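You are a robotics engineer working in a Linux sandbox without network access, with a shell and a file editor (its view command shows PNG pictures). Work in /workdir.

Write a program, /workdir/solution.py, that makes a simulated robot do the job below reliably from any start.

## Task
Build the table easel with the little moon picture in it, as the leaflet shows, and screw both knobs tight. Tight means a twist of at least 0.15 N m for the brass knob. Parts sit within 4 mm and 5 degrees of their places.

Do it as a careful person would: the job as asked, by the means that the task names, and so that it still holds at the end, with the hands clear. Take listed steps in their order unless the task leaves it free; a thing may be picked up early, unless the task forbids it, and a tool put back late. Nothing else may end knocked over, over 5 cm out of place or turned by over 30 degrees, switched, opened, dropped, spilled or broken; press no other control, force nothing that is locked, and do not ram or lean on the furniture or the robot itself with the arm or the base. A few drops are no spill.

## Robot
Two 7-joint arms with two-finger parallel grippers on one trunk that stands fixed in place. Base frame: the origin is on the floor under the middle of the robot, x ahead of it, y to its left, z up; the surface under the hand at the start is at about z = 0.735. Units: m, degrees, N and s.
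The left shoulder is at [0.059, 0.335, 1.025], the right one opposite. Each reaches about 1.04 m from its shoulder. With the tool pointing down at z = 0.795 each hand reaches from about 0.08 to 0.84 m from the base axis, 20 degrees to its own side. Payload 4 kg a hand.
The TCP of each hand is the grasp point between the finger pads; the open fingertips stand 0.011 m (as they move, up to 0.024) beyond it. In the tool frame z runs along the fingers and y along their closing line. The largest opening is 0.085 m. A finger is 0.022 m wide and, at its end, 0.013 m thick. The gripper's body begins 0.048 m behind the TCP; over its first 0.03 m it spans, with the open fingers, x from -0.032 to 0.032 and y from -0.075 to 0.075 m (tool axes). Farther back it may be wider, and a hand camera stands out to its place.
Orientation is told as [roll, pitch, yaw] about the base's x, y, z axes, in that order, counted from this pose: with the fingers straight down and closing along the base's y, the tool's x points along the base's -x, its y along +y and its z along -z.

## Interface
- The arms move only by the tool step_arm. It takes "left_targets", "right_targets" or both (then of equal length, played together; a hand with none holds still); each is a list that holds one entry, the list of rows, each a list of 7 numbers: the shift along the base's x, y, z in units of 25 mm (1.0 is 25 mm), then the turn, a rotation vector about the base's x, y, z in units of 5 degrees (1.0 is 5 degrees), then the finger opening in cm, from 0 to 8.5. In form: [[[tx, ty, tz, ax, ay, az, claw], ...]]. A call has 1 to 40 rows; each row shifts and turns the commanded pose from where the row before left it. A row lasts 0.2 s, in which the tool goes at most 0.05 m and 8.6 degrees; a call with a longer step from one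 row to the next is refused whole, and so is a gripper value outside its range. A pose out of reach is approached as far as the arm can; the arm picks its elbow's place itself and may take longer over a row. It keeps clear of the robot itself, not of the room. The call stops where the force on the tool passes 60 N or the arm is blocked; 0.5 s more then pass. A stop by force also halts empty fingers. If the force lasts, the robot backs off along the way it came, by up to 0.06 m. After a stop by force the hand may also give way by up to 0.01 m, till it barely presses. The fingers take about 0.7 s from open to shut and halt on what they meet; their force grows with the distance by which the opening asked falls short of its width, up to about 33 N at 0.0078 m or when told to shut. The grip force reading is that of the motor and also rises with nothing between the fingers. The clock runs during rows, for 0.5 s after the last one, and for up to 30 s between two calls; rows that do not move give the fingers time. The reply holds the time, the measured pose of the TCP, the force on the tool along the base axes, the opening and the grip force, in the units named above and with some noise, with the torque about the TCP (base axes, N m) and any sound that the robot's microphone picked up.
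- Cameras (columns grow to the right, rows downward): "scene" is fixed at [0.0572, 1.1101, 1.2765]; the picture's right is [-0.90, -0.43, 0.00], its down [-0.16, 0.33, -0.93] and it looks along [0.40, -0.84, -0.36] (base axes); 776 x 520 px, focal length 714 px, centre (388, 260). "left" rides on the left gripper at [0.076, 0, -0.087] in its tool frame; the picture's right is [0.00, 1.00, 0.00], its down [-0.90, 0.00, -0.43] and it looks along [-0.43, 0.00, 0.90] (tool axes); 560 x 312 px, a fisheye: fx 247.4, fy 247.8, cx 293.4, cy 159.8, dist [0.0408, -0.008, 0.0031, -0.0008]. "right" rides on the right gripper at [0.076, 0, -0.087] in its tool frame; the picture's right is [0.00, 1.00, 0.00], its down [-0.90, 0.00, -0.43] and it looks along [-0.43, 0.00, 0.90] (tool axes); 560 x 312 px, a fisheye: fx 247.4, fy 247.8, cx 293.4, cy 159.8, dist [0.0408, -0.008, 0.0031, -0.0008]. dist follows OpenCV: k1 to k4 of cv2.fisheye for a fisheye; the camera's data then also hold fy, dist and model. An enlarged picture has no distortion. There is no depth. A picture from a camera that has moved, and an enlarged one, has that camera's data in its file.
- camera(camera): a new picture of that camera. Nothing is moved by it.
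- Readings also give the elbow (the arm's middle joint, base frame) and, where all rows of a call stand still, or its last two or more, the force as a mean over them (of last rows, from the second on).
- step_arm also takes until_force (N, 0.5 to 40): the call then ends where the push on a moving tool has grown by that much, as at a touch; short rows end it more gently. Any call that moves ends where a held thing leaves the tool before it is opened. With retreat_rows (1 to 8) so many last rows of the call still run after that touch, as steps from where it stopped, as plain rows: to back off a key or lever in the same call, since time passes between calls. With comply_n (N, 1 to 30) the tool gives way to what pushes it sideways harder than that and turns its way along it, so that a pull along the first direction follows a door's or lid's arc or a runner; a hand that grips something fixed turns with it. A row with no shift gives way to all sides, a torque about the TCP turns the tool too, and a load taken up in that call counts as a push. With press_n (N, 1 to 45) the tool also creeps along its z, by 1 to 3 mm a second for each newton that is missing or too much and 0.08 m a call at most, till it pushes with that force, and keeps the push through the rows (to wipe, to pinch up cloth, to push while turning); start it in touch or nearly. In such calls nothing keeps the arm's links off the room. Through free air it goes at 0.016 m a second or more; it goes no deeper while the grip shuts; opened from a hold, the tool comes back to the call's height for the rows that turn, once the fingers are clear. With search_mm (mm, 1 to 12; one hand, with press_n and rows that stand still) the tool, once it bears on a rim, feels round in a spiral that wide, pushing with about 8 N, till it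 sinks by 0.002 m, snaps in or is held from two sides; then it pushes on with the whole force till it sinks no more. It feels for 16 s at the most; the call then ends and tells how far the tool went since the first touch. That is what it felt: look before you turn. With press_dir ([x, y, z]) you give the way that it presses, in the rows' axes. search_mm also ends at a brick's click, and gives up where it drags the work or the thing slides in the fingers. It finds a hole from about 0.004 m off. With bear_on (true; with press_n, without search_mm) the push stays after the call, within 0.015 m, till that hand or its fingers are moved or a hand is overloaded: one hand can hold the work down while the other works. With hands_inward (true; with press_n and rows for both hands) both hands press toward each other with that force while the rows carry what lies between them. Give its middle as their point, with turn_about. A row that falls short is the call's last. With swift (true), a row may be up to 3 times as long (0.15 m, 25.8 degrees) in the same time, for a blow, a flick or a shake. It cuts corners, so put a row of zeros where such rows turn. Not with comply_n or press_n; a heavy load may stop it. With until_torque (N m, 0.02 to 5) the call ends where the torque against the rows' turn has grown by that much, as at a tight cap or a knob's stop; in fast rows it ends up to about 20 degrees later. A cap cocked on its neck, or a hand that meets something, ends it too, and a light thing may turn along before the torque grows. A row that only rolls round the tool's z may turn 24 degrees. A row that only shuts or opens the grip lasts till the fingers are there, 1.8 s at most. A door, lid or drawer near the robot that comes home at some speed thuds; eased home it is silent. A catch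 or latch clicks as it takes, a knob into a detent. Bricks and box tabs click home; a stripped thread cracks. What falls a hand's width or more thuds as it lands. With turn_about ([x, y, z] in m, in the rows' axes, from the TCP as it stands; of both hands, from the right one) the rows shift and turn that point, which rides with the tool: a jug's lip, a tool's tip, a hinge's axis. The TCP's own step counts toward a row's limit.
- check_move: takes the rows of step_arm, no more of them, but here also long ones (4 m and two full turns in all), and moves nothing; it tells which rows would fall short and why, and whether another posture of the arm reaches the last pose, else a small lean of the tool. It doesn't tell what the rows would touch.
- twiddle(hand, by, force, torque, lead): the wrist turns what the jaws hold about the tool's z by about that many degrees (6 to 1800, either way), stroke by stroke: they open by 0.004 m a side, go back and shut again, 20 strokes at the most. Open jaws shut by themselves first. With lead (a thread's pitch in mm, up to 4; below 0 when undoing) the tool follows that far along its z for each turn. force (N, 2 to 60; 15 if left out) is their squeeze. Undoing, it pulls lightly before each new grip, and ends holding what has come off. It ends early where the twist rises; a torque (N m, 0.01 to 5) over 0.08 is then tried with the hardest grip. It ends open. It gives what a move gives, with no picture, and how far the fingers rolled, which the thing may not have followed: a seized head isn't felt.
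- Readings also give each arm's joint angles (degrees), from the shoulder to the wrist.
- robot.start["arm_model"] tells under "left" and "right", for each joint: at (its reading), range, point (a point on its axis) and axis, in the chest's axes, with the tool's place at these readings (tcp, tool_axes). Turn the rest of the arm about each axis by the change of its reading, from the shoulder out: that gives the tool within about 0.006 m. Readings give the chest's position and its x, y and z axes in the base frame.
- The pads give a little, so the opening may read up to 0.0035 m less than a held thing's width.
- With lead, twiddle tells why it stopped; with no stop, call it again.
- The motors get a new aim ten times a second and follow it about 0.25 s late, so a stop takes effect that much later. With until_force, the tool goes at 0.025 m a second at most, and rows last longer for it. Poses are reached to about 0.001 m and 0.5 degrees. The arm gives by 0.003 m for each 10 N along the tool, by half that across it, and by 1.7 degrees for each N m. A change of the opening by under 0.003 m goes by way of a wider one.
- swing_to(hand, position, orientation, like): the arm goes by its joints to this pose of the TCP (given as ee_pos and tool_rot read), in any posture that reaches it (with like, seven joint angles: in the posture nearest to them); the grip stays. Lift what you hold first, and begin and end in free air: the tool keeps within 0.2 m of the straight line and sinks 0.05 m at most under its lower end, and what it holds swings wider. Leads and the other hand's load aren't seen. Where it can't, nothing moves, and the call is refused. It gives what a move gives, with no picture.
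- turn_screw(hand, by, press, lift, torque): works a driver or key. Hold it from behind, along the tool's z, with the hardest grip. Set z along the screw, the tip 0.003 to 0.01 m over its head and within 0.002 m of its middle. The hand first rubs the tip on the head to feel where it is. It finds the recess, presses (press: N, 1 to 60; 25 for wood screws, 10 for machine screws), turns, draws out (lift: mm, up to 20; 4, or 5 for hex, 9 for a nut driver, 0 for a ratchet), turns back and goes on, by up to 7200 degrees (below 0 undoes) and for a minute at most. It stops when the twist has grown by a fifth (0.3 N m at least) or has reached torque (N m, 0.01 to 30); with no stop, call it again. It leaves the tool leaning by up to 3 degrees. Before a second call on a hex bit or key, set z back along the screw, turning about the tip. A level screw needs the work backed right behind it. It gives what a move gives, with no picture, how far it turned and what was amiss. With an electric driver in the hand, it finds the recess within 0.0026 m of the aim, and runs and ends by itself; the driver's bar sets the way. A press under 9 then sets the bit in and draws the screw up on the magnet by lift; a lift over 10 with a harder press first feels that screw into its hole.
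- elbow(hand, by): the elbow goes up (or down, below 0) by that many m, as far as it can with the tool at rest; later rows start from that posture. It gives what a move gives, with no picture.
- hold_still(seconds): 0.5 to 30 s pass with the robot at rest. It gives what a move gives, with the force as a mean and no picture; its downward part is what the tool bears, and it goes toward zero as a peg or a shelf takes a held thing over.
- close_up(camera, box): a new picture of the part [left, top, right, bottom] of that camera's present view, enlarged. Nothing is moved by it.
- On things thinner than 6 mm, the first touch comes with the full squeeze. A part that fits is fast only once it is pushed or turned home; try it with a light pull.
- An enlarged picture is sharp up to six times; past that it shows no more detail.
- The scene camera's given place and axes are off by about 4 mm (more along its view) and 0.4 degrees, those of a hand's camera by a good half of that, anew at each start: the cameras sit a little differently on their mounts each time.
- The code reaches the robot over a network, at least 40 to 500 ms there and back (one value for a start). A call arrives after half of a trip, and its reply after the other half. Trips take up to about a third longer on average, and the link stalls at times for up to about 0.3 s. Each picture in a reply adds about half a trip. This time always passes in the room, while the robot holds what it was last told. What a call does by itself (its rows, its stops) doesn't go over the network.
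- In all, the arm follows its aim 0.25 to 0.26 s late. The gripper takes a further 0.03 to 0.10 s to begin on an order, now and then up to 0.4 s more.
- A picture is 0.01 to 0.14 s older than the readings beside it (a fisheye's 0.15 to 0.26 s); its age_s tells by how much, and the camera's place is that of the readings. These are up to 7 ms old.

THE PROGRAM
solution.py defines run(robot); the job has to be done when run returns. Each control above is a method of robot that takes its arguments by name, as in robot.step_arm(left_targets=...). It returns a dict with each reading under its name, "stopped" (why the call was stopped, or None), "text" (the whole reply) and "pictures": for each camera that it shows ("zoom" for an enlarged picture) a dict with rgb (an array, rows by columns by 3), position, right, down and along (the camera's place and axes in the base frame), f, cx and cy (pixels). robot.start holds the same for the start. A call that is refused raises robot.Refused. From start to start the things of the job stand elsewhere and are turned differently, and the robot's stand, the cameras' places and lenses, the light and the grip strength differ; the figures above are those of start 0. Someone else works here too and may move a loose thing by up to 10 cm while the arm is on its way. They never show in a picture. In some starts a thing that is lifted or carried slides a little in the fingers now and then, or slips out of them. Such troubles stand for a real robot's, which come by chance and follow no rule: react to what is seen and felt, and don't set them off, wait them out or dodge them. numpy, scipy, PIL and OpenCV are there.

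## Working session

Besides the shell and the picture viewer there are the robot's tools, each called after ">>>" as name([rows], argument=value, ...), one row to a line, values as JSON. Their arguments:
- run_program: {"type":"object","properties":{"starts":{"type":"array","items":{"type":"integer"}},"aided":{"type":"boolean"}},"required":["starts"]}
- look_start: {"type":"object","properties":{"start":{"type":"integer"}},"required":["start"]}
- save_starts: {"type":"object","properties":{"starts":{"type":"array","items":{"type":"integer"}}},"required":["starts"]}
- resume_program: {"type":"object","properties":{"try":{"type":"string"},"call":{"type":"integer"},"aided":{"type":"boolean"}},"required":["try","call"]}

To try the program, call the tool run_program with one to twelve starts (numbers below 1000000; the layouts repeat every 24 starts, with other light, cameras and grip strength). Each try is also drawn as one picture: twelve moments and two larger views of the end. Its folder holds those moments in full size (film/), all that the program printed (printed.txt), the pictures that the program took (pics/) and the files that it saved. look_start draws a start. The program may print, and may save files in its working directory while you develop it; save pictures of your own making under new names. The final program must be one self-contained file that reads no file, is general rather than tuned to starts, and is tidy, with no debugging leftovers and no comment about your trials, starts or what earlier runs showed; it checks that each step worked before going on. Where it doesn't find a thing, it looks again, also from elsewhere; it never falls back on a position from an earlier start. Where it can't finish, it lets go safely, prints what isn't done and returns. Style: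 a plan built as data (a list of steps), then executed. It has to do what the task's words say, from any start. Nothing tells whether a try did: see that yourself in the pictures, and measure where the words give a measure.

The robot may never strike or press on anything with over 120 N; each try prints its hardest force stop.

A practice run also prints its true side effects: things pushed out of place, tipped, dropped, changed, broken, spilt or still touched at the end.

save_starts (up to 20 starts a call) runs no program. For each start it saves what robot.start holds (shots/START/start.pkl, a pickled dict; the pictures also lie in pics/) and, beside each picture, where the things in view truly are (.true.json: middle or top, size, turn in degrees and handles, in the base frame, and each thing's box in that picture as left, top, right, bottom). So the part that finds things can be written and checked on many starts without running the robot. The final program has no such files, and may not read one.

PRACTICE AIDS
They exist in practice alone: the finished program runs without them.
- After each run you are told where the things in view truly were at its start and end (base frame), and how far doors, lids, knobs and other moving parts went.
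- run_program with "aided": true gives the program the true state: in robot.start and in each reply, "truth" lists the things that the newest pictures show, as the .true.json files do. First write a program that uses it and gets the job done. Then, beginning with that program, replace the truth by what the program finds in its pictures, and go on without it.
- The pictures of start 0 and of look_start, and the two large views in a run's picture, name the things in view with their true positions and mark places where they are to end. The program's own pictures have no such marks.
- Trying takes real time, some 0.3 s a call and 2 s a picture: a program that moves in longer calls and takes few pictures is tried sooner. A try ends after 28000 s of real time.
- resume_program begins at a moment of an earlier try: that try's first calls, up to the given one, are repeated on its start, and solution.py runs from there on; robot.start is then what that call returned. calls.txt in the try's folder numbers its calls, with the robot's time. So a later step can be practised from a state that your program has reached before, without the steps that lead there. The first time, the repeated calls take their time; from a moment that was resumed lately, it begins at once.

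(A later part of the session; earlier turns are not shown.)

```bash
cd /workdir; for r in 27 24 29; do echo == $r; dev/ev.sh 040_start$r | cut -c1-220 | head -60; done
```

```text
== 27
== 3 put in the first mast call 49 cpu18
 MOVE mast right grip (-20.7 0.0 86.4 | 180.0 78.0 180.0) from (426.1 111.0 742.0 | -11.2 90.0 -17.3) to (540.6 -75.3 750.1 | -10.0 0.0 90.3) mount
52 t129.0 R n20 p[536.8, 65.0, 904.3] r[7.3, 4.9, -29.0] F[0.1, 0.9, 0.7] w85.4 <_dropping/travel/drive>
 refit mast 0.99 (426.3 111.3 742.0 | -13.1 90.0 -19.2) [0.99]
54 t131.8 R n5 p[525.9, 99.1, 820.7] r[-0.1, 11.8, -6.0] F[0.9, 0.1, -0.8] w85.4 <_dropping/travel/drive>
 refit mast 0.99 (426.6 111.5 742.0 | -13.1 90.0 -19.2) [0.99]
57 t136.4 R n1 p[526.1, 98.9, 821.2] r[0.0, 11.7, -6.1] F[1.0, 1.2, 0.8] w32.3 <pick_up/set_claw/drive>
58 t138.0 R n3 p[519.2, 101.9, 797.3] r[-0.1, 11.8, -6.1] F[0.5, 0.5, 0.3] w32.3 <pick_up/settle/drive>
59 t140.7 {'until_force': 6} R n8 p[514.4, 104.7, 773.5] r[0.4, 11.5, -6.0] F[-0.3, -0.6, 1.0] w32.3 STOP[row 8 (right hand): touch] <pick_up/feel/drive>
60 t141.8 R n1 p[514.3, 103.9, 773.5] r[0.4, 11.5, -6.0] F[-0.1, 0.1, 2.8] w32.3 <pick_up/open_and_leave/drive>
61 t144.0 R n6 p[527.2, 101.0, 831.9] r[0.2, 11.7, -6.0] F[1.1, 0.1, 0.5] w32.3 <pick_up/open_and_leave/drive>
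!! TROUBLE the fingers did not close on the mast as they should mount/pick_up/pick_up
== 3 put in the first mast call 61 cpu19
62 t149.8 R n24 p[444.5, -330.4, 1067.0] r[-9.1, 20.1, 177.5] F[0.5, 0.3, 0.9] w32.3 <_dropping/travel/drive>
 refit base 0.88 (534.2 -25.2 735.0 | -0.0 0.0 90.3) [0.87, 0.89]
 anyhow mast [65, 66] ('(495.8 116.5 742.6 | -97.2 87.3 -102.5)', 0, True_, [0.92, 0.74]) cpu3
67 t161.8 L n8 p[544.2, 133.9, 913.4] r[8.8, 6.2, -178.5] F[0.5, -0.2, -0.4] w85.1 <_dropping/travel/drive>
69 t168.1 L n21 p[424.9, 98.0, 822.5] r[-47.9, 37.5, 128.5] F[0.5, 0.0, -0.3] w85.1 <_dropping/travel/drive>
71 t175.8 L n24 p[602.6, 232.9, 872.4] r[43.3, -14.1, 179.0] F[0.3, -0.3, -0.7] w85.1 <_dropping/travel/drive>
 anyhow mast [68, 70, 72] ('(495.9 116.7 742.9 | -90.7 89.9 -96.2)', 0, True_, [0.84, 0.9, 0.83]) cpu4
 refit mast 0.79 (496.2 116.6 742.1 | -99.6 90.0 -105.0) [0.81, 0.75, 0.61]
73 t183.2 L n8 p[446.8, 328.4, 1066.5] r[9.1, 19.5, -177.4] F[0.3, 0.6, 0.3] w85.1 <_dropping/travel/drive>
 MOVE mast left grip (-21.3 0.0 103.1 | 180.0 65.0 180.0) from (465.7 141.2 742.0 | 168.8 90.0 173.5) to (540.5 -75.2 750.1 | -0.0 -10.0 0.3) mount
74 t188.9 L n21 p[575.9, 165.9, 909.4] r[-1.7, 1.7, 29.7] F[-0.1, 0.4, -0.5] w85.1 <_dropping/travel/drive>
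 refit mast 0.97 (465.6 140.8 742.0 | 172.0 90.0 176.7) [0.95]
76 t191.3 L n3 p[581.3, 161.0, 873.8] r[1.3, 10.5, 20.0] F[-0.2, -0.1, 0.7] w85.1 <_dropping/travel/drive>
78 t195.4 L n4 p[592.6, 152.0, 816.5] r[-0.3, 25.0, 4.6] F[-0.9, -0.2, 0.4] w85.1 <_dropping/travel/drive>
 refit mast 0.98 (465.2 140.7 742.0 | 163.4 90.0 168.1) [0.96]
80 t198.0 L n1 p[593.0, 151.8, 817.4] r[-0.3, 24.9, 4.7] F[-0.8, -0.1, -1.0] w21.8 <pick_up/set_claw/drive>
81 t199.5 L n3 p[581.7, 152.5, 795.9] r[-0.3, 24.9, 4.7] F[0.6, 0.2, 0.5] w21.8 <pick_up/settle/drive>
82 t200.9 L n2 p[582.2, 150.7, 795.7] r[-0.3, 24.9, 4.7] F[0.5, -1.1, 0.0] w21.8 <pick_up/settle/drive>
83 t203.4 {'until_force': 6} L n8 p[568.9, 148.2, 764.6] r[-0.3, 24.9, 4.7] F[0.1, -0.7, -0.9] w21.8 <pick_up/feel/drive>
84 t204.8 L n1 p[569.2, 148.2, 764.9] r[-0.3, 24.9, 4.7] F[0.7, 0.4, 1.0] w13.9 <pick_up/set_claw/drive>
86 t207.2 L n4 p[569.9, 149.0, 804.9] r[-0.1, 25.2, 4.7] F[0.4, -0.3, 0.0] w13.9 <pick_up/pick_up/drive>
87 t213.9 L n20 p[492.9, -59.3, 944.6] r[-1.2, -67.2, 1.6] F[0.5, -0.5, 0.1] w21.4 ['heard: thud'] <carry_out/go/_dropping>
88 t216.2 L n6 p[493.0, -59.3, 944.5] r[-1.1, -67.2, 1.6] F[0.3, -0.6, 0.4] w0.3 <go/_dropping/drive>
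89 t217.6 L n1 p[493.0, -59.3, 944.5] r[-1.1, -67.2, 1.6] F[-0.4, 0.1, 0.4] w21.7 <drive/set_claw/drive>
!! TROUBLE the mast slipped out of the fingers mount/carry_out/go/_dropping/drive/order
== 3 put in the first mast call 89 cpu28
90 t223.7 L n25 p[445.5, 331.5, 1068.5] r[9.1, 20.0, -177.7] F[-0.8, 0.9, 0.2] w21.7 <_dropping/travel/drive>
 refit base 0.89 (534.3 -25.5 735.0 | -0.0 0.0 90.2) [0.89, 0.89]
 anyhow mast [93, 94] ('(481.5 123.5 753.3 | -50.4 85.2 -54.4)', 0, False_, [0.86, 0.0]) cpu4
95 t236.7 L n8 p[528.3, 146.3, 929.7] r[8.6, 6.3, -178.2] F[0.0, 0.2, -0.1] w85.0 <_dropping/travel/drive>
97 t242.2 L n18 p[461.4, 115.9, 901.3] r[-33.5, -26.8, 64.7] F[-0.5, 0.2, -0.3] w85.0 <_dropping/travel/drive>
99 t249.3 L n26 p[586.2, 258.9, 869.0] r[50.6, 7.2, 158.9] F[1.3, 0.0, 0.1] w85.0 <_dropping/travel/drive>
 anyhow mast [96, 98, 100] False cpu4
 anyhow mast [93, 94, 102] ('(535.2 -75.1 783.8 | -9.2 -0.9 92.9)', 0, False_, [0.0, 0.5, 0.41]) cpu6
103 t266.7 R n7 p[450.9, -101.6, 1033.0] r[-9.5, 16.0, 177.7] F[1.2, 0.4, 0.0] w85.4 <_dropping/travel/drive>
105 t270.4 R n9 p[364.0, -67.0, 952.8] r[47.8, 37.9, -128.4] F[0.3, -0.1, 0.7] w85.4 <_dropping/travel/drive>
107 t277.5 R n20 p[539.1, -218.2, 982.6] r[-50.8, 7.2, -158.9] F[-0.8, 0.5, 0.3] w85.4 <_dropping/travel/drive>
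 anyhow mast [104, 106, 109] ('(495.7 102.9 750.0 | 2.8 52.4 -66.9)', 0, False_, [0.18, 0.33, 0.87]) cpu4
110 t286.7 L n8 p[447.6, 335.4, 1069.6] r[9.0, 19.9, -177.6] F[-0.7, 0.1, -1.0] w85.0 <_dropping/travel/drive>
111 t289.3 R n8 p[446.6, -330.5, 1068.4] r[-9.1, 19.7, 177.7] F[-0.5, 0.1, -0.3] w85.4 <_dropping/travel/drive>
 MOVE mast left grip (-21.3 0.0 103.1 | 180.0 65.0 180.0) from (495.7 102.9 750.0 | 2.8 52.4 -66.9) to (540.6 -75.5 750.1 | 10.0 -0.0 -89.8) mount
112 t294.1 L n17 p[531.9, 55.1, 967.9] r[-8.5, -11.8, -59.8] F[0.6, -0.1, -0.1] w85.0 <_dropping/travel/drive>
 refit mast False (495.7 102.9 750.0 | 2.8 52.4 -66.9) [0.12]
!! TROUBLE the mast is no longer where it was mount/pick_up/pick_up/check_loose
== 3 put in the first mast call 113 cpu49
114 t299.2 L n17 p[444.4, 330.2, 1069.6] r[9.1, 19.6, -177.5] F[-0.4, 0.1, -0.2] w85.0 <_dropping/travel/drive>
 refit base 0.88 (534.3 -25.3 735.0 | -0.0 0.0 90.2) [0.88, 0.89]
== 24
== 3 put in the first mast call 46 cpu17
 MOVE mast left grip (-20.7 -0.0 101.4 | -180.0 -78.0 -0.0) from (519.5 195.9 742.0 | -137.2 90.0 -134.1) to (595.9 29.6 750.0 | 0.0 -10.0 -106.6) mount
49 t94.2 L n7 p[581.2, 197.7, 908.3] r[0.1, 1.5, -180.0] F[-0.1, -0.7, -0.3] w85.2 <_dropping/travel/drive>
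 refit mast 0.75 (517.4 196.6 742.0 | -127.4 90.0 -124.6) [0.72]
51 t95.9 L n4 p[630.5, 199.8, 822.5] r[-0.3, -12.0, -177.2] F[1.3, -0.5, -1.1] w85.2 <_dropping/travel/drive>
 refit mast 0.79 (517.7 196.3 742.0 | -54.0 90.0 -51.1) [0.75]
53 t97.5 L n1 p[630.5, 199.8, 823.0] r[-0.2, -11.9, -177.2] F[0.5, -0.1, -0.1] w31.5 <pick_up/set_claw/drive>
54 t98.8 L n3 p[626.4, 201.4, 796.9] r[-0.2, -11.9, -177.2] F[-0.4, -0.2, 0.5] w31.5 <pick_up/settle/drive>
55 t100.9 {'until_force': 6} L n8 p[619.5, 202.8, 761.8] r[-0.2, -12.0, -177.2] F[-0.8, 0.4, 0.0] w31.5 <pick_up/feel/drive>
56 t102.2 L n1 p[619.5, 202.7, 762.6] r[-0.2, -11.9, -177.2] F[0.4, 0.1, 0.2] w13.8 <pick_up/set_claw/drive>
58 t103.8 L n4 p[619.8, 203.5, 802.5] r[-0.2, -11.9, -177.2] F[-0.9, -0.2, -0.3] w0.0 <pick_up/pick_up/drive>
59 t104.8 L n1 p[619.8, 203.5, 802.4] r[-0.2, -11.9, -177.2] F[0.2, 0.0, 1.3] w22.0 <drive/set_claw/drive>
!! TROUBLE the mast slipped out of the fingers mount/pick_up/pick_up/drive/order
== 3 put in the first mast call 59 cpu18
60 t107.2 L n9 p[497.7, 330.7, 1070.4] r[9.2, 19.9, -177.5] F[-0.6, -0.7, -0.1] w22.0 <_dropping/travel/drive>
 refit base 0.84 (549.9 49.3 735.0 | 0.0 -0.0 -16.5) [0.85, 0.83]
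 anyhow mast [62, 63] ('(608.5 55.0 744.0 | 1.1 35.5 107.1)', 0, False_, [0.73, 0.06]) cpu4
64 t114.7 L n7 p[532.6, 131.7, 982.4] r[10.1, 13.3, -178.0] F[-0.5, 0.1, 0.7] w85.4 <_dropping/travel/drive>
66 t122.7 L n35 p[469.2, 92.6, 939.7] r[46.7, -7.4, -88.3] F[1.0, 0.2, 0.4] w85.4 <_dropping/travel/drive>
68 t131.7 L n40 p[603.1, 189.9, 1023.4] r[34.0, -4.7, 174.9] F[0.9, 0.8, -1.1] w85.4 <_dropping/travel/drive>
69 t134.1 L n9 p[622.1, 201.5, 964.1] r[26.5, -31.5, -155.0] F[0.8, -1.6, 0.0] w85.4 <_dropping/travel/drive>
 anyhow mast [65, 67, 70] False cpu3
 anyhow mast [62, 63, 72] ('(463.6 75.2 737.7 | -4.5 45.9 -86.2)', 0, False_, [0.62, 0.66, 0.26]) cpu6
73 t148.2 L n8 p[389.0, 14.1, 956.4] r[0.0, 21.4, -180.0] F[-0.5, 0.5, -0.3] w85.4 <_dropping/travel/drive>
75 t156.2 L n34 p[325.6, 21.1, 897.8] r[-51.3, 15.2, 107.6] F[-0.6, 0.7, 0.8] w85.4 <_dropping/travel/drive>
77 t163.3 L n30 p[463.8, 175.5, 873.3] r[44.2, 44.8, 142.5] F[0.5, 0.5, -0.4] w85.4 <_dropping/travel/drive>
 anyhow mast [74, 76, 78] False cpu3
 anyhow mast [62, 63, 72, 80] ('(521.4 198.6 739.3 | -49.0 87.3 -46.6)', 0, True_, [0.87, 0.0, 0.78, 0.8]) cpu6
81 t178.4 L n7 p[558.6, 170.9, 910.8] r[-10.2, 9.6, 178.0] F[-0.4, 0.0, -1.0] w85.4 <_dropping/travel/drive>
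83 t183.5 L n17 p[493.6, 307.5, 829.0] r[50.4, 30.3, -160.8] F[1.0, 0.0, -0.2] w85.4 <_dropping/travel/drive>
85 t185.0 L n2 p[493.2, 307.3, 858.8] r[50.2, 30.2, -160.8] F[0.0, -0.4, 0.7] w85.4 <_dropping/travel/drive>
87 t191.3 L n2 p[493.5, 306.5, 889.2] r[50.2, 30.2, -160.8] F[-0.4, 0.1, 1.4] w85.4 <_dropping/travel/drive>
89 t205.2 L n40 p[519.6, 180.6, 921.2] r[-9.8, -37.6, 32.6] F[0.4, 0.6, -0.2] w85.4 <_dropping/travel/drive>
90 t206.2 L n2 p[520.8, 179.4, 894.4] r[-9.9, -37.5, 32.5] F[0.3, -0.5, 0.2] w85.4 <_dropping/travel/drive>
 anyhow mast [82, 84, 91] ('(522.6 198.8 743.1 | 141.5 89.3 144.1)', 0, True_, [0.65, 0.76, 0.87]) cpu3
 refit mast 0.75 (522.3 198.9 742.0 | 166.9 90.0 169.4) [0.59, 0.59, 0.83]
92 t216.2 L n29 p[497.8, 332.0, 1068.1] r[8.9, 19.8, -177.5] F[0.5, 0.5, 0.6] w85.4 <_dropping/travel/drive>
 MOVE mast left grip (-20.7 -0.0 101.4 | -180.0 -78.0 -0.0) from (522.3 198.9 742.0 | 166.9 90.0 169.4) to (596.1 29.3 750.0 | 0.0 -10.0 -106.5) mount
93 t218.6 L n7 p[582.8, 201.5, 910.0] r[-0.1, 1.2, 179.8] F[-0.5, -0.2, 0.3] w85.4 <_dropping/travel/drive>
 refit mast 0.8 (520.1 199.5 742.0 | 166.1 90.0 168.6) [0.77]
95 t220.3 L n4 p[634.4, 204.8, 822.5] r[-0.1, -12.0, -177.4] F[0.1, -0.1, -0.5] w85.4 <_dropping/travel/drive>
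 refit mast 0.78 (520.1 199.0 742.0 | 162.1 90.0 164.6) [0.74]
97 t222.0 L n1 p[634.0, 204.5, 823.1] r[-0.1, -11.9, -177.4] F[-0.8, 0.1, 0.5] w32.0 <pick_up/set_claw/drive>
98 t223.2 L n3 p[628.5, 203.7, 797.7] r[-0.1, -11.9, -177.5] F[0.1, -0.4, 0.6] w32.0 <pick_up/settle/drive>
99 t225.4 {'until_force': 6} L n8 p[621.8, 204.7, 761.5] r[-0.1, -12.0, -177.4] F[-0.9, -0.8, -0.3] w32.0 <pick_up/feel/drive>
100 t226.4 L n1 p[621.9, 204.6, 761.6] r[-0.1, -12.0, -177.5] F[0.5, 0.6, 0.0] w14.0 <pick_up/set_claw/drive>
102 t228.1 L n4 p[621.2, 204.5, 801.1] r[-0.1, -11.9, -177.5] F[0.2, -0.4, 0.1] w14.0 <pick_up/pick_up/drive>
103 t232.3 L n18 p[612.6, 104.5, 895.8] r[49.3, 58.6, 125.6] F[0.8, 0.3, 0.4] w21.9 <carry_out/go/_dropping>
104 t234.3 L n6 p[612.6, 104.5, 895.8] r[49.4, 58.6, 125.6] F[0.1, -0.9, 0.4] w0.1 <go/_dropping/drive>
105 t235.3 L n1 p[612.6, 104.5, 895.8] r[49.4, 58.6, 125.6] F[0.3, 0.7, 0.8] w21.7 <drive/set_claw/drive>
!! TROUBLE the mast slipped out of the fingers mount/carry_out/go/_dropping/drive/order
== 3 put in the first mast call 105 cpu47
106 t238.7 L n14 p[498.1, 328.3, 1071.0] r[9.8, 20.1, -177.6] F[0.3, 0.4, -0.2] w21.7 <_dropping/travel/drive>
 refit base 0.82 (549.8 48.9 735.0 | 0.0 -0.0 -16.6) [0.83, 0.81]
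 anyhow mast [108, 109] ('(640.0 176.6 743.2 | 108.8 89.7 31.3)', 0, True_, [0.79, 0.91]) cpu5
110 t248.0 L n9 p[603.6, 120.9, 911.1] r[9.6, 9.6, -178.4] F[-0.4, -0.5, -0.1] w85.1 <_dropping/travel/drive>
112 t250.8 L n9 p[517.8, 58.0, 931.2] r[-15.6, 43.5, 172.7] F[-0.1, -0.7, -0.1] w85.1 <_dropping/travel/drive>
114 t255.2 L n5 p[518.0, 59.5, 849.3] r[-15.7, 43.6, 172.7] F[0.3, -0.3, -0.2] w85.1 <_dropping/travel/drive>
116 t259.3 L n14 p[602.4, 188.9, 980.7] r[37.8, 9.2, -172.9] F[-0.6, 0.4, -0.3] w85.1 <_dropping/travel/drive>
118 t263.3 L n7 p[624.8, 221.0, 860.0] r[49.2, 0.0, -175.0] F[-0.1, -0.3, -0.3] w85.1 <_dropping/travel/drive>
== 29
== 3 put in the first mast call 70 cpu17
71 t128.8 L n13 p[545.9, 331.1, 1068.1] r[9.0, 19.9, -177.7] F[0.5, -0.1, 0.0] w52.2 <_dropping/travel/drive>
 MOVE mast left grip (-20.7 -0.0 101.4 | -180.0 -78.0 -0.0) from (551.3 310.2 742.0 | 84.9 90.0 78.9) to (636.8 70.0 750.0 | 10.0 -0.0 -90.0) mount
75 t132.3 L n6 p[610.0, 302.1, 907.5] r[-0.4, 1.6, -179.9] F[1.1, 0.5, -0.4] w85.1 <_dropping/travel/drive>
 refit mast 0.94 (550.7 309.7 742.0 | 47.8 90.0 41.8) [0.91]
77 t133.9 L n4 p[661.8, 297.9, 821.4] r[0.2, -12.1, 173.8] F[0.5, -0.1, -0.4] w85.1 <_dropping/travel/drive>
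 refit mast 0.73 (550.5 310.1 742.0 | 17.5 90.0 11.6) [0.7]
79 t135.9 L n1 p[661.8, 298.2, 821.4] r[0.2, -12.0, 173.8] F[0.5, 0.0, 0.0] w31.4 <pick_up/set_claw/drive>
80 t137.1 L n3 p[657.6, 298.6, 796.6] r[0.2, -12.1, 173.9] F[0.6, -0.4, 0.2] w31.4 <pick_up/settle/drive>
81 t139.2 {'until_force': 6} L n7 p[653.4, 299.8, 762.7] r[0.2, -12.1, 173.9] F[-0.1, -0.5, -0.6] w31.4 <pick_up/feel/drive>
82 t140.4 L n1 p[653.5, 299.4, 763.0] r[0.2, -12.1, 173.8] F[0.1, 0.7, 0.6] w14.0 <pick_up/set_claw/drive>
84 t142.0 L n4 p[652.6, 298.3, 803.7] r[0.2, -12.1, 173.8] F[1.0, 0.0, 0.7] w14.0 <pick_up/pick_up/drive>
85 t145.0 L n12 p[629.4, 189.4, 867.2] r[29.3, 29.5, 133.1] F[-0.3, -0.4, -0.1] w22.1 <carry_out/go/_dropping>
86 t147.0 L n6 p[629.4, 189.5, 867.2] r[29.4, 30.0, 133.2] F[-0.6, -0.1, 0.0] w0.1 <go/_dropping/drive>
87 t148.0 L n1 p[629.4, 189.5, 867.2] r[29.4, 30.0, 133.2] F[0.8, -0.5, 0.2] w22.1 <drive/set_claw/drive>
!! TROUBLE the mast slipped out of the fingers mount/carry_out/go/_dropping/drive/order
== 3 put in the first mast call 87 cpu18
88 t149.0 L n2 p[618.9, 206.2, 892.7] r[27.5, 25.7, 138.8] F[1.4, -0.4, 0.0] w22.1 <_dropping/travel/drive>
90 t152.9 L n8 p[546.8, 330.9, 1068.1] r[9.3, 20.1, -177.3] F[0.4, 0.3, 0.3] w22.1 <_dropping/travel/drive>
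 refit base 0.84 (632.1 118.7 735.0 | 0.0 0.0 90.1) [0.82, 0.89]
 anyhow mast [92, 93] ('(615.6 159.9 737.9 | -0.4 26.0 98.0)', 0, False_, [0.73, 0.0]) cpu4
94 t160.4 L n4 p[564.6, 267.1, 976.2] r[24.8, 6.3, -176.0] F[-1.0, -0.8, 0.0] w85.1 <_dropping/travel/drive>
96 t163.7 L n12 p[505.4, 182.4, 962.4] r[-34.2, 3.6, 115.0] F[0.2, 0.0, 0.4] w85.1 <_dropping/travel/drive>
98 t172.6 L n40 p[539.3, 318.7, 985.0] r[-50.8, 1.8, 38.9] F[-0.9, -0.1, 0.3] w85.1 <_dropping/travel/drive>
99 t174.4 L n6 p[540.8, 326.2, 919.9] r[-51.3, 15.1, 47.3] F[0.7, -0.1, -0.2] w85.1 <_dropping/travel/drive>
 anyhow mast [95, 97, 100] False cpu4
 anyhow mast [92, 93, 102] ('(499.1 241.4 739.6 | -73.5 83.3 -138.7)', 0, True_, [0.81, 0.59, 0.86]) cpu5
103 t192.9 L n7 p[492.6, 134.9, 914.2] r[-8.7, 6.7, 178.5] F[-0.4, 0.1, -0.5] w85.1 <_dropping/travel/drive>
105 t196.6 L n12 p[456.2, 286.5, 844.5] r[51.2, 14.8, -167.5] F[0.6, -1.4, 0.3] w85.1 <_dropping/travel/drive>
107 t197.9 L n2 p[455.7, 285.6, 877.2] r[51.1, 14.8, -167.5] F[-0.6, 0.0, 0.2] w85.1 <_dropping/travel/drive>
109 t207.6 L n33 p[444.5, 136.5, 893.5] r[-9.6, -37.6, 32.6] F[0.1, 0.6, -0.4] w85.1 <_dropping/travel/drive>
 anyhow mast [104, 106, 110] ('(499.8 242.1 743.5 | -107.6 89.4 -172.9)', 0, True_, [0.91, 0.83, 0.79]) cpu5
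 refit mast 0.73 (499.7 241.8 742.0 | -163.9 90.0 130.8) [0.85, 0.8, 0.34]
111 t217.4 L n21 p[545.5, 329.7, 1069.2] r[8.8, 19.8, -177.7] F[-1.1, 0.4, -0.3] w85.1 <_dropping/travel/drive>
 MOVE mast left grip (-20.7 0.0 121.4 | 180.0 78.0 180.0) from (499.7 241.8 742.0 | -163.9 90.0 130.8) to (638.3 68.7 750.0 | 10.0 -0.0 -89.9) mount
113 t224.5 L n17 p[559.4, 139.0, 907.6] r[-3.0, 2.2, -60.3] F[-0.4, 0.6, 0.2] w85.1 <_dropping/travel/drive>
 refit mast 0.82 (501.0 241.3 742.0 | -163.4 90.0 131.0) [0.77]
115 t226.1 L n4 p[556.6, 120.4, 820.2] r[0.0, 12.1, -65.4] F[0.1, -0.4, -0.2] w85.1 <_dropping/travel/drive>
 refit mast 0.91 (500.0 242.0 742.0 | -163.6 90.0 131.0) [0.9]
117 t227.8 L n1 p[556.5, 120.1, 820.5] r[0.0, 12.0, -65.4] F[-0.3, 0.1, -0.2] w32.2 <pick_up/set_claw/drive>
118 t229.0 L n3 p[553.1, 124.5, 796.5] r[0.0, 12.0, -65.4] F[-0.7, -0.6, -0.8] w32.2 <pick_up/settle/drive>
119 t230.9 {'until_force': 6} L n7 p[550.4, 132.7, 762.5] r[0.0, 12.0, -65.4] F[0.1, 0.7, 0.5] w32.2 <pick_up/feel/drive>
120 t232.1 L n1 p[550.4, 132.7, 762.6] r[0.0, 12.1, -65.5] F[0.2, -0.3, -0.4] w14.2 <pick_up/set_claw/drive>
122 t233.7 L n4 p[549.9, 133.3, 803.2] r[0.0, 12.1, -65.4] F[1.6, 0.0, -0.8] w14.2 <pick_up/pick_up/drive>
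123 t237.1 L n14 p[605.7, 89.8, 943.8] r[40.9, -74.5, -129.5] F[-0.8, 0.9, -1.3] w14.2 <_dropping/travel/drive>
124 t240.0 R n9 p[632.7, -21.9, 1059.1] r[-35.7, 9.4, -156.6] F[1.3, -0.5, -0.3] w85.1 <_dropping/travel/drive>
 refit base 0.85 (632.4 118.8 735.0 | 0.0 -0.0 89.9) [0.0, 0.84]
 refit mast 0.87 (626.9 68.3 825.4 | 10.0 -0.1 -89.9) [0.68, 0.83]
128 t243.0 L n2 p[604.8, 90.3, 942.1] r[40.4, -74.4, -129.6] F[-0.2, 1.1, -0.2] w14.2 <line_up/settle/drive>
129 t244.2 L n3 p[610.5, 89.8, 915.2] r[40.5, -74.4, -129.2] F[0.8, -0.3, -0.1] w14.2 <line_up/settle/drive>
130 t245.2 L n2 p[608.9, 90.3, 915.0] r[40.6, -74.4, -129.3] F[0.9, 0.1, 1.6] w14.2 <line_up/settle/drive>
133 t252.7 R n30 p[438.5, 65.6, 1004.3] r[-14.8, -52.3, 36.1] F[0.3, -0.2, 0.2] w85.1 <_dropping/travel/drive>
 refit base 0.87 (632.2 118.6 735.0 | 0.0 -0.0 89.9) [0.0, 0.82, 0.87]
 refit mast 0.86 (630.0 68.9 796.5 | 9.9 -0.2 -89.6) [0.69, 0.82, 0.82]
135 t253.9 L n2 p[609.1, 90.3, 916.0] r[40.5, -74.4, -129.7] F[0.7, 0.6, -0.2] w14.2 <line_up/settle/drive>
136 t255.1 {'until_force': 4} L n3 p[610.8, 89.9, 905.8] r[40.5, -74.4, -129.7] F[0.4, -0.6, -0.4] w14.2 <push_home/feel/drive>
137 t258.7 {'until_force': 2.5} L n15 p[612.0, 90.3, 897.6] r[40.7, -74.4, -129.9] F[0.5, -0.4, 0.3] w14.2 <push_home/feel/drive>
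138 t260.7 {'until_force': 6} L n7 p[616.8, 89.7, 870.3] r[40.6, -74.4, -129.8] F[0.6, -0.2, -0.4] w14.2 <push_home/feel/drive>
139 t262.9 {'press_n': 10, 'press_dir': [0.174, 0.0, -0.985]} L n8 p[618.1, 89.7, 868.8] r[41.3, -74.7, -130.7] F[-2.2, 1.3, 10.1] w14.2 <push_home/press/drive>
140 t263.6 L n1 p[617.6, 89.7, 868.7] r[42.1, -74.5, -131.3] F[-0.8, 0.7, 6.2] w14.2 <release/open_and_leave/drive>
```

```bash
cd /workdir; cat > dev/top.sh <<'E'
#!/bin/bash
# top.sh RUN [from call]: steps, moves and troubles only
awk -v a=${2:-0} '/^[0-9]/{n=$1} n>=a && /^(==|!!| *MOVE)/{print n": "$0}' /workdir/runs/$1/trace.txt | sed -E 's/ +/ /g; s/ cpu[0-9]+//; s/\.[0-9]//g; s/ mount\/.*\/([a-z_]+)$/ <\1>/' | cut -c1-${W:-170}
E
chmod +x dev/top.sh; for r in 27; do echo == $r; dev/top.sh 040_start$r 100; done; cd dev; python3 tru.py 040_start27 mast | tail -30 | cut -c1-160
```

```text
== 27
111: MOVE mast left grip (-21 0 103 | 180 65 180) from (495 102 750 | 2 52 -66) to (540 -75 750 | 10 -0 -89) mount
113: !! TROUBLE the mast is no longer where it was <check_loose>
113: == 3 put in the first mast call 113
123: MOVE mast right grip (-21 0 103 | 180 65 180) from (506 -171 742 | 49 90 -152) to (540 24 750 | -10 0 90) mount
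192: !! TROUBLE the mast does not go in mount/carry_out
192: == 3 put in the first mast call 192
205: MOVE mast right grip (-21 0 103 | 180 65 180) from (506 -171 742 | -157 90 0) to (535 22 750 | -10 0 89) mount
283: !! TROUBLE the mast does not go in mount/carry_out
283: == 3 put in the first mast call 283
296: MOVE mast right grip (-21 0 103 | 180 65 180) from (505 -169 742 | -157 90 0) to (537 19 750 | -10 0 86) mount
367: !! TROUBLE the mast does not go in mount/carry_out
163 [((519, 24, 863), -2, 170), ((585, 108, 742), -95, 90)]
164 [((519, 24, 863), -1, 170), ((585, 108, 742), -95, 90)]
177 [((513, 24, 890), -2, 170), ((585, 108, 742), -95, 90)]
183 [((516, 24, 864), -3, 170), ((585, 108, 742), -95, 90)]
184 [((516, 24, 863), -3, 170), ((585, 108, 742), -95, 90)]
186 [((516, 24, 864), -3, 170), ((585, 108, 742), -95, 90)]
194 [((511, 22, 890), -3, 170), ((585, 108, 742), -95, 90)]
196 [((444, -144, 752), 68, 89), ((585, 108, 742), -95, 90)]
204 [((444, -144, 742), 68, 90), ((585, 108, 742), -95, 90)]
215 [((444, -145, 742), 68, 90), ((585, 108, 742), -95, 90)]
221 [((512, 21, 891), -1, 170), ((585, 108, 742), -95, 90)]
229 [((513, 21, 863), -2, 170), ((585, 108, 742), -95, 90)]
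242 [((508, 20, 889), -2, 170), ((585, 108, 742), -95, 90)]
248 [((516, 21, 864), -3, 170), ((585, 108, 742), -95, 90)]
266 [((512, 20, 890), -4, 170), ((585, 108, 742), -95, 90)]
272 [((519, 22, 863), -6, 170), ((585, 108, 742), -95, 90)]
285 [((513, 22, 890), -6, 170), ((585, 108, 742), -95, 90)]
287 [((444, -144, 755), 68, 90), ((585, 108, 742), -95, 90)]
295 [((442, -145, 742), 68, 90), ((585, 108, 742), -95, 90)]
306 [((442, -146, 742), 68, 90), ((585, 108, 742), -95, 90)]
310 [((509, 22, 889), -4, 170), ((585, 108, 742), -95, 90)]
316 [((516, 20, 863), -5, 169), ((585, 108, 742), -95, 90)]
331 [((512, 21, 891), -5, 170), ((585, 108, 742), -95, 90)]
338 [((517, 20, 863), -7, 170), ((585, 108, 742), -95, 90)]
341 [((517, 20, 864), -7, 170), ((585, 108, 742), -95, 90)]
351 [((511, 22, 891), -7, 170), ((585, 108, 742), -95, 90)]
355 [((514, 23, 864), -10, 170), ((585, 108, 742), -95, 90)]
356 [((514, 23, 865), -10, 170), ((585, 108, 742), -95, 90)]
358 [((514, 23, 865), -9, 170), ((585, 108, 742), -95, 90)]
408 [((440, -142, 756), 67, 89), ((585, 108, 742), -95, 90)]
```

```bash
cd /workdir; dev/tr.sh 040_start27 130 165 230; cd dev; python3 tru.py 040_start27 base | tail -12 | cut -c1-120
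```

```text
130 t342.6 {until_force: 6}  R n8 p[410.8 -132.6 764.1] r[0.0 25.2 157.9] F[0.7 0.9 -0.2] T[-0.03 0.03 -0.03] w31.7   <pick_up/feel>
131 t344.4 R n1 p[410.7 -132.8 763.9] r[0.0 25.2 157.9] F[0.2 -0.4 -0.2] T[0.01 -0.02 -0.01] w13.9   <pick_up/set_claw>
133 t347.7 R n4 p[410.3 -132.4 802.1] r[0.0 25.1 157.9] F[0.1 0.1 -0.3] T[-0.01 0.02 0.0] w13.9   <pick_up/pick_up>
134 t352.1 R n17 p[488.4 -27.0 925.9] r[-31.2 -41.6 122.1] F[0.7 0.4 -0.8] T[0.0 0.02 0.0] w13.9   <_dropping/tr>
135 t354.3 elbow {hand: right by: 0.4}  R n0 p[488.7 -26.8 926.3] r[-30.7 -41.3 121.8] F[-0.7 -0.9 0.5] T[-0.02 0.02 0.03] w13.9   <_dropping/travel>
136 t356.5 R n6 p[508.7 2.8 926.6] r[-23.0 -63.1 111.0] F[0.3 0.0 0.5] T[0.0 0.03 0.0] w13.9   <_dropping/tr>
137 t359.4 L n8 p[527.9 91.2 1077.2] r[29.9 -6.8 -178.9] F[0.3 -0.2 0.7] T[0.01 0.0 0.02] w85.0   <_dropping/tr>
   refit base 0.89 (534.1 -25.6 735.0 | -0.0 0.0 90.2) moved (-0.3 0.2 0.0 | -0.0 0.0 0.0) [0.0 0.87]
   refit mast 0.79 (526.3 24.6 824.5 | -9.8 0.4 90.7) moved (-0.1 0.7 -0.4 | 0.4 0.2 0.5) [0.78 0.7]
140 t362.2 R n2 p[508.6 2.8 925.5] r[-23.6 -63.4 111.1] F[0.6 0.2 0.2] T[0.0 0.02 -0.02] w13.9   <line_up/settle>
141 t363.8 R n3 p[513.4 4.0 899.0] r[-23.6 -63.4 111.1] F[1.1 0.5 -0.5] T[0.02 0.0 0.0] w13.9   <line_up/settle>
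142 t365.1 R n2 p[514.1 2.7 899.2] r[-23.7 -63.4 111.1] F[-0.7 0.0 -0.8] T[0.03 0.01 0.01] w13.9   <line_up/settle>
145 t373.0 L n26 p[395.1 42.5 1044.1] r[-19.0 -35.4 4.5] F[0.1 -0.6 -0.3] T[0.03 -0.01 -0.01] w85.0   <_dropping/tr>
   refit base 0.83 (534.4 -25.6 735.0 | -0.0 0.0 90.3) moved (-0.1 -0.2 0.0 | 0.0 0.0 0.0) [0.07 0.84 0.76]
   refit mast 0.72 (531.8 25.0 797.0 | -10.0 -0.1 90.8) moved (-0.2 0.3 -0.1 | -0.1 -0.2 0.6) [0.72 0.72 0.57]
147 t375.4 R n2 p[513.9 2.7 899.1] r[-23.7 -63.4 110.6] F[0.3 -0.7 0.9] T[0.0 -0.02 0.03] w13.9   <line_up/settle>
148 t376.7 {until_force: 4}  R n2 p[515.0 2.3 889.2] r[-23.6 -63.4 110.6] F[0.6 0.6 0.2] T[-0.01 -0.05 -0.01] w13.9   <push_home/feel>
149 t380.6 {until_force: 2.5}  R n15 p[516.2 2.6 880.2] r[-23.7 -63.4 110.7] F[1.0 0.7 0.6] T[0.01 -0.01 0.0] w13.9   <push_home/feel>
150 t382.3 {until_force: 6}  R n7 p[517.7 2.5 875.6] r[-23.7 -63.4 110.7] F[-0.7 -0.3 1.1] T[0.0 -0.01 0.0] w13.9 STOP[row 4 (right hand): touch]  <push_home/feel>
151 t399.9 {press_n: 10 press_dir: [0.174 0.001 -0.985] search_mm: 3}  R n3 p[517.4 2.3 874.1] r[-25.6 -63.0 112.7] F[2.1 0.2 7.7] T[0.16 -0.35 -0.07] w13.9  [the right tool went since the first touch: [-0.0006 0.0 -0.0011]] <ease
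152 t401.5 R n3 p[510.4 4.0 895.4] r[-23.6 -63.2 109.9] F[-0.2 -1.5 0.2] T[0.02 -0.03 -0.02] w13.9   <carry_out/settle>
153 t402.9 R n2 p[512.9 2.1 899.0] r[-25.4 -63.0 112.8] F[-0.8 0.8 0.1] T[0.0 0.0 0.01] w13.9   <carry_out/settle>
154 t404.4 R n3 p[508.3 3.2 927.4] r[-23.8 -63.0 110.8] F[-0.1 -0.2 -0.3] T[-0.01 -0.02 -0.01] w13.9   <carry_out/settle>
155 t405.8 R n2 p[509.6 2.9 925.9] r[-22.9 -63.3 110.0] F[-0.9 0.0 0.1] T[0.0 0.0 -0.01] w13.9   <carry_out/settle>
156 t407.3 L n2 p[393.1 41.7 1056.5] r[-19.0 -35.3 4.6] F[-0.2 0.0 0.9] T[-0.01 0.0 0.0] w85.0   <_dropping/tr>
   refit base 0.91 (533.0 -26.4 735.1 | -0.0 0.0 90.0) moved (-0.8 1.3 0.0 | 0.0 0.0 -0.3) [0.0 0.91]
   refit mast 0.8 (528.1 23.5 824.7 | -10.2 0.5 90.2) moved (-1.2 -1.2 0.7 | -0.4 0.5 -0.1) [0.84 0.7]
159 t410.2 R n2 p[508.3 2.3 924.6] r[-23.5 -63.9 110.3] F[-0.5 0.8 -0.7] T[0.0 0.01 -0.02] w13.9   <line_up/settle>
160 t411.8 R n3 p[512.9 0.8 897.6] r[-23.4 -64.0 110.2] F[0.4 -0.1 0.2] T[-0.05 0.0 0.0] w13.9   <line_up/settle>
161 t413.1 R n2 p[513.0 0.8 897.7] r[-23.5 -64.0 110.2] F[0.4 0.0 -0.2] T[0.02 -0.02 0.0] w13.9   <line_up/settle>
162 t414.5 R n2 p[512.0 2.2 898.7] r[-23.5 -64.0 110.3] F[0.2 1.0 -0.2] T[-0.01 0.01 -0.03] w13.9   <line_up/settle>
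165 t423.6 L n32 p[583.6 149.8 998.8] r[38.6 -43.2 -162.1] F[0.5 0.3 -0.4] T[-0.01 -0.02 0.0] w85.0   <_dropping/tr>
3 [((518, -25, 761), 90, 0)]
157 [((516, -26, 761), 90, 0)]
177 [((513, -27, 761), 89, 0)]
194 [((509, -28, 761), 89, 0)]
242 [((512, -29, 761), 88, 0)]
266 [((513, -28, 761), 86, 0)]
285 [((509, -29, 761), 85, 0)]
331 [((508, -29, 761), 84, 0)]
351 [((505, -27, 761), 82, 0)]
408 [((504, -29, 761), 81, 0)]
```

View /workdir/runs/040_start27/film.png

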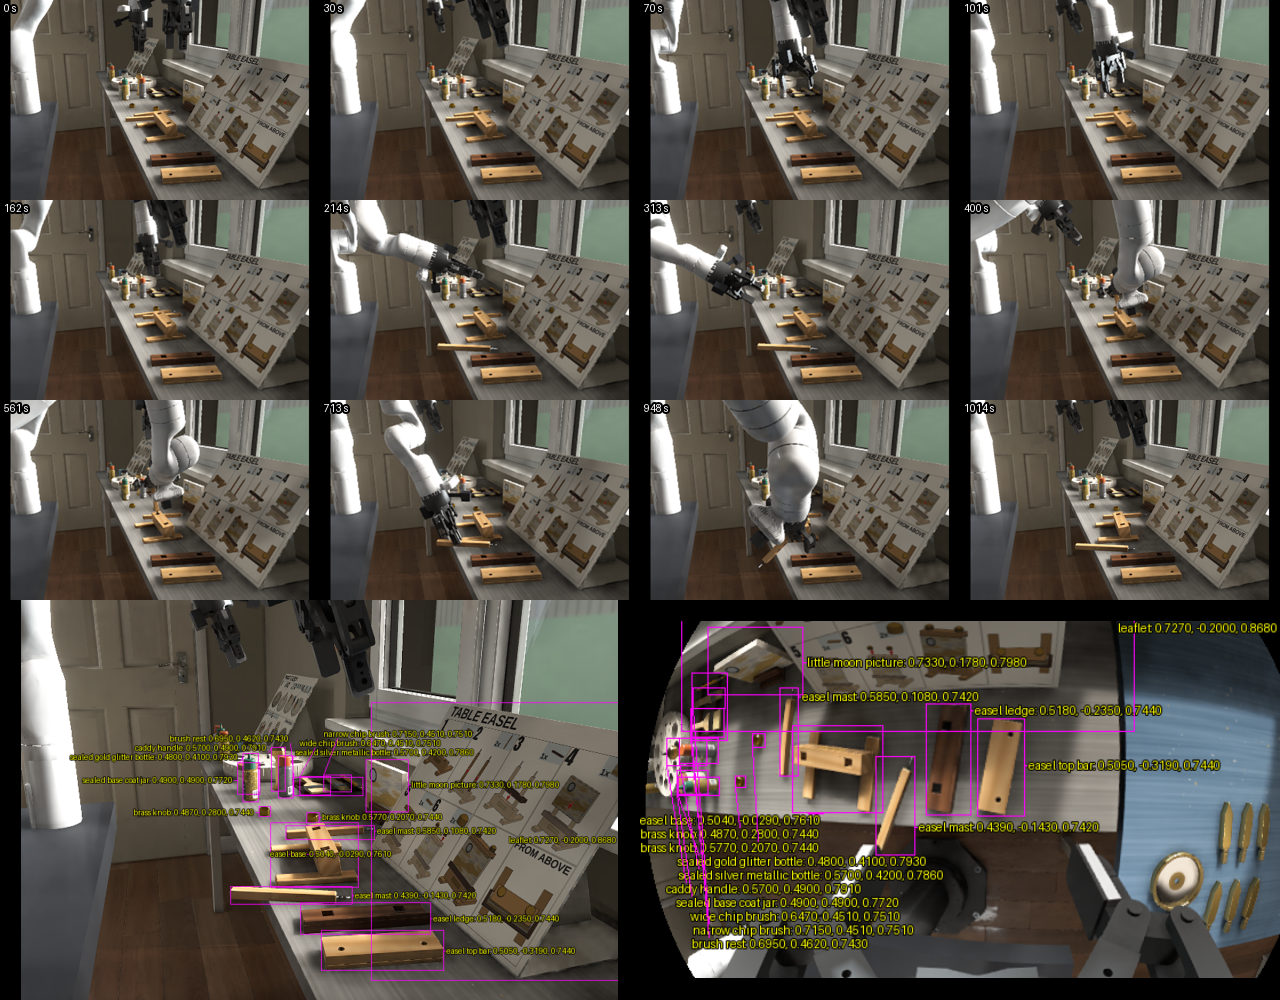

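```bash
cd /workdir; ls runs/040_start27 | head -20; ls runs/040_start27/pics | sed -n 60,75p; python3 - <<'E'
import pickle
t=pickle.load(open('runs/040_start27/truth.pkl','rb'))
print(type(t), len(t))
k=[x for x in t if x[0] in (146,143,144)] if isinstance(t,list) else [(n,t[n]) for n in t if n in (143,144,146)]
for n,v in k:
    for o in v:
        if 'mast' in o['name'] or 'base' in o['name']: print(n,o)
E
sed -n 1,80p src/20_shapes.py | grep -n -i -E "mast|socket|SEAT" ; grep -n -E "MAST|SOCKET|SEAT" src/20_shapes.py | cut -c1-200
```

```text
calls.txt
cp0.pkl
cp113.pkl
cp12.pkl
cp192.pkl
cp283.pkl
cp49.pkl
cp61.pkl
cp89.pkl
film
film.png
fits.pkl
pics
printed.txt
solution.py
trace.txt
truth.pkl
view100.pkl
view102.pkl
view104.pkl
097_zoom.png
101_zoom.json
101_zoom.png
108_zoom.json
108_zoom.png
118_zoom.json
118_zoom.png
119_zoom.json
119_zoom.png
121_zoom.json
121_zoom.png
124_zoom.json
124_zoom.png
126_zoom.json
126_zoom.png
129_zoom.json
<class 'tuple'> 2
4:SEAT = shift(z=0.0495) @ spin(X, -10)
5:MAST_X = (-0.05, 0.05)
6:MAST_LENGTH = 0.158
8:SOCKET_DEPTH = 0.035
4:SEAT = shift(z=0.0495) @ spin(X, -10)
5:MAST_X = (-0.05, 0.05)
6:MAST_LENGTH = 0.158
8:SOCKET_DEPTH = 0.035
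142:    block = Boxes.spans((-75, 75, -17, 17, -40, 0)).at(SEAT)
145:    sockets = [square(SEAT @ shift(x), 14.4) for x in MAST_X]
159:    holes = [square(shift(x, 0, PLATE), 15.2) for x in MAST_X]
165:    holes = [circle(shift(x, 0, 0.018), 4) for x in MAST_X]
209:BASE, MAST, LEDGE, BAR = base_shape(), mast_shape(), ledge_shape(), bar_shape()
```

```bash
cd /workdir; cat dev/tru.py; ls runs/040_start27/pics/14*png; python3 - <<'E'
import pickle
t=pickle.load(open('runs/040_start27/truth.pkl','rb'))
print([type(x) for x in t])
for x in t:
    if isinstance(x,(list,dict)):
        print(len(x), str(list(x.items())[0] if isinstance(x,dict) else x[0])[:600])
E
```

```text
# tru.py RUN NAME : true poses over time
from fin import recs
import sys
p=None
for n,T in recs(sys.argv[1]):
    s=sorted((tuple(round(c*1e3) for c in t['centre']),round(t['yaw']),round(t.get('tilt',0))) for t in T if sys.argv[2] in t['name'] and ('easel' in t['name'] or 'knob' in t['name'] or 'moon' in t['name']))
    if s and (p is None or any(x not in p for x in s)): print(n,s); p=s
runs/040_start27/pics/142_zoom.png
runs/040_start27/pics/144_zoom.png
runs/040_start27/pics/145_zoom.png
runs/040_start27/pics/147_zoom.png
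[<class 'int'>, <class 'list'>]
16 {'name': 'easel base', 'centre': [0.518, -0.025, 0.761], 'size': [0.158, 0.13, 0.052], 'yaw': 90.0, 'tilt': 0, 'foot_top_z': [0.735, 0.787]}
```

```bash
cd /workdir; python3 - <<'E'
from PIL import Image
ims=[Image.open(f'runs/040_start27/pics/{n}_zoom.png').convert('RGB') for n in (142,144,145,147)]
print([i.size for i in ims])
W=640
ims=[i.resize((W,int(i.height*W/i.width))) for i in ims]
h=max(i.height for i in ims)
o=Image.new('RGB',(2*W,2*h))
for k,i in enumerate(ims): o.paste(i,((k%2)*W,(k//2)*h))
o.save('/tmp/a.png')
E
```

```text
[(560, 560), (560, 560), (560, 560), (560, 560)]
```

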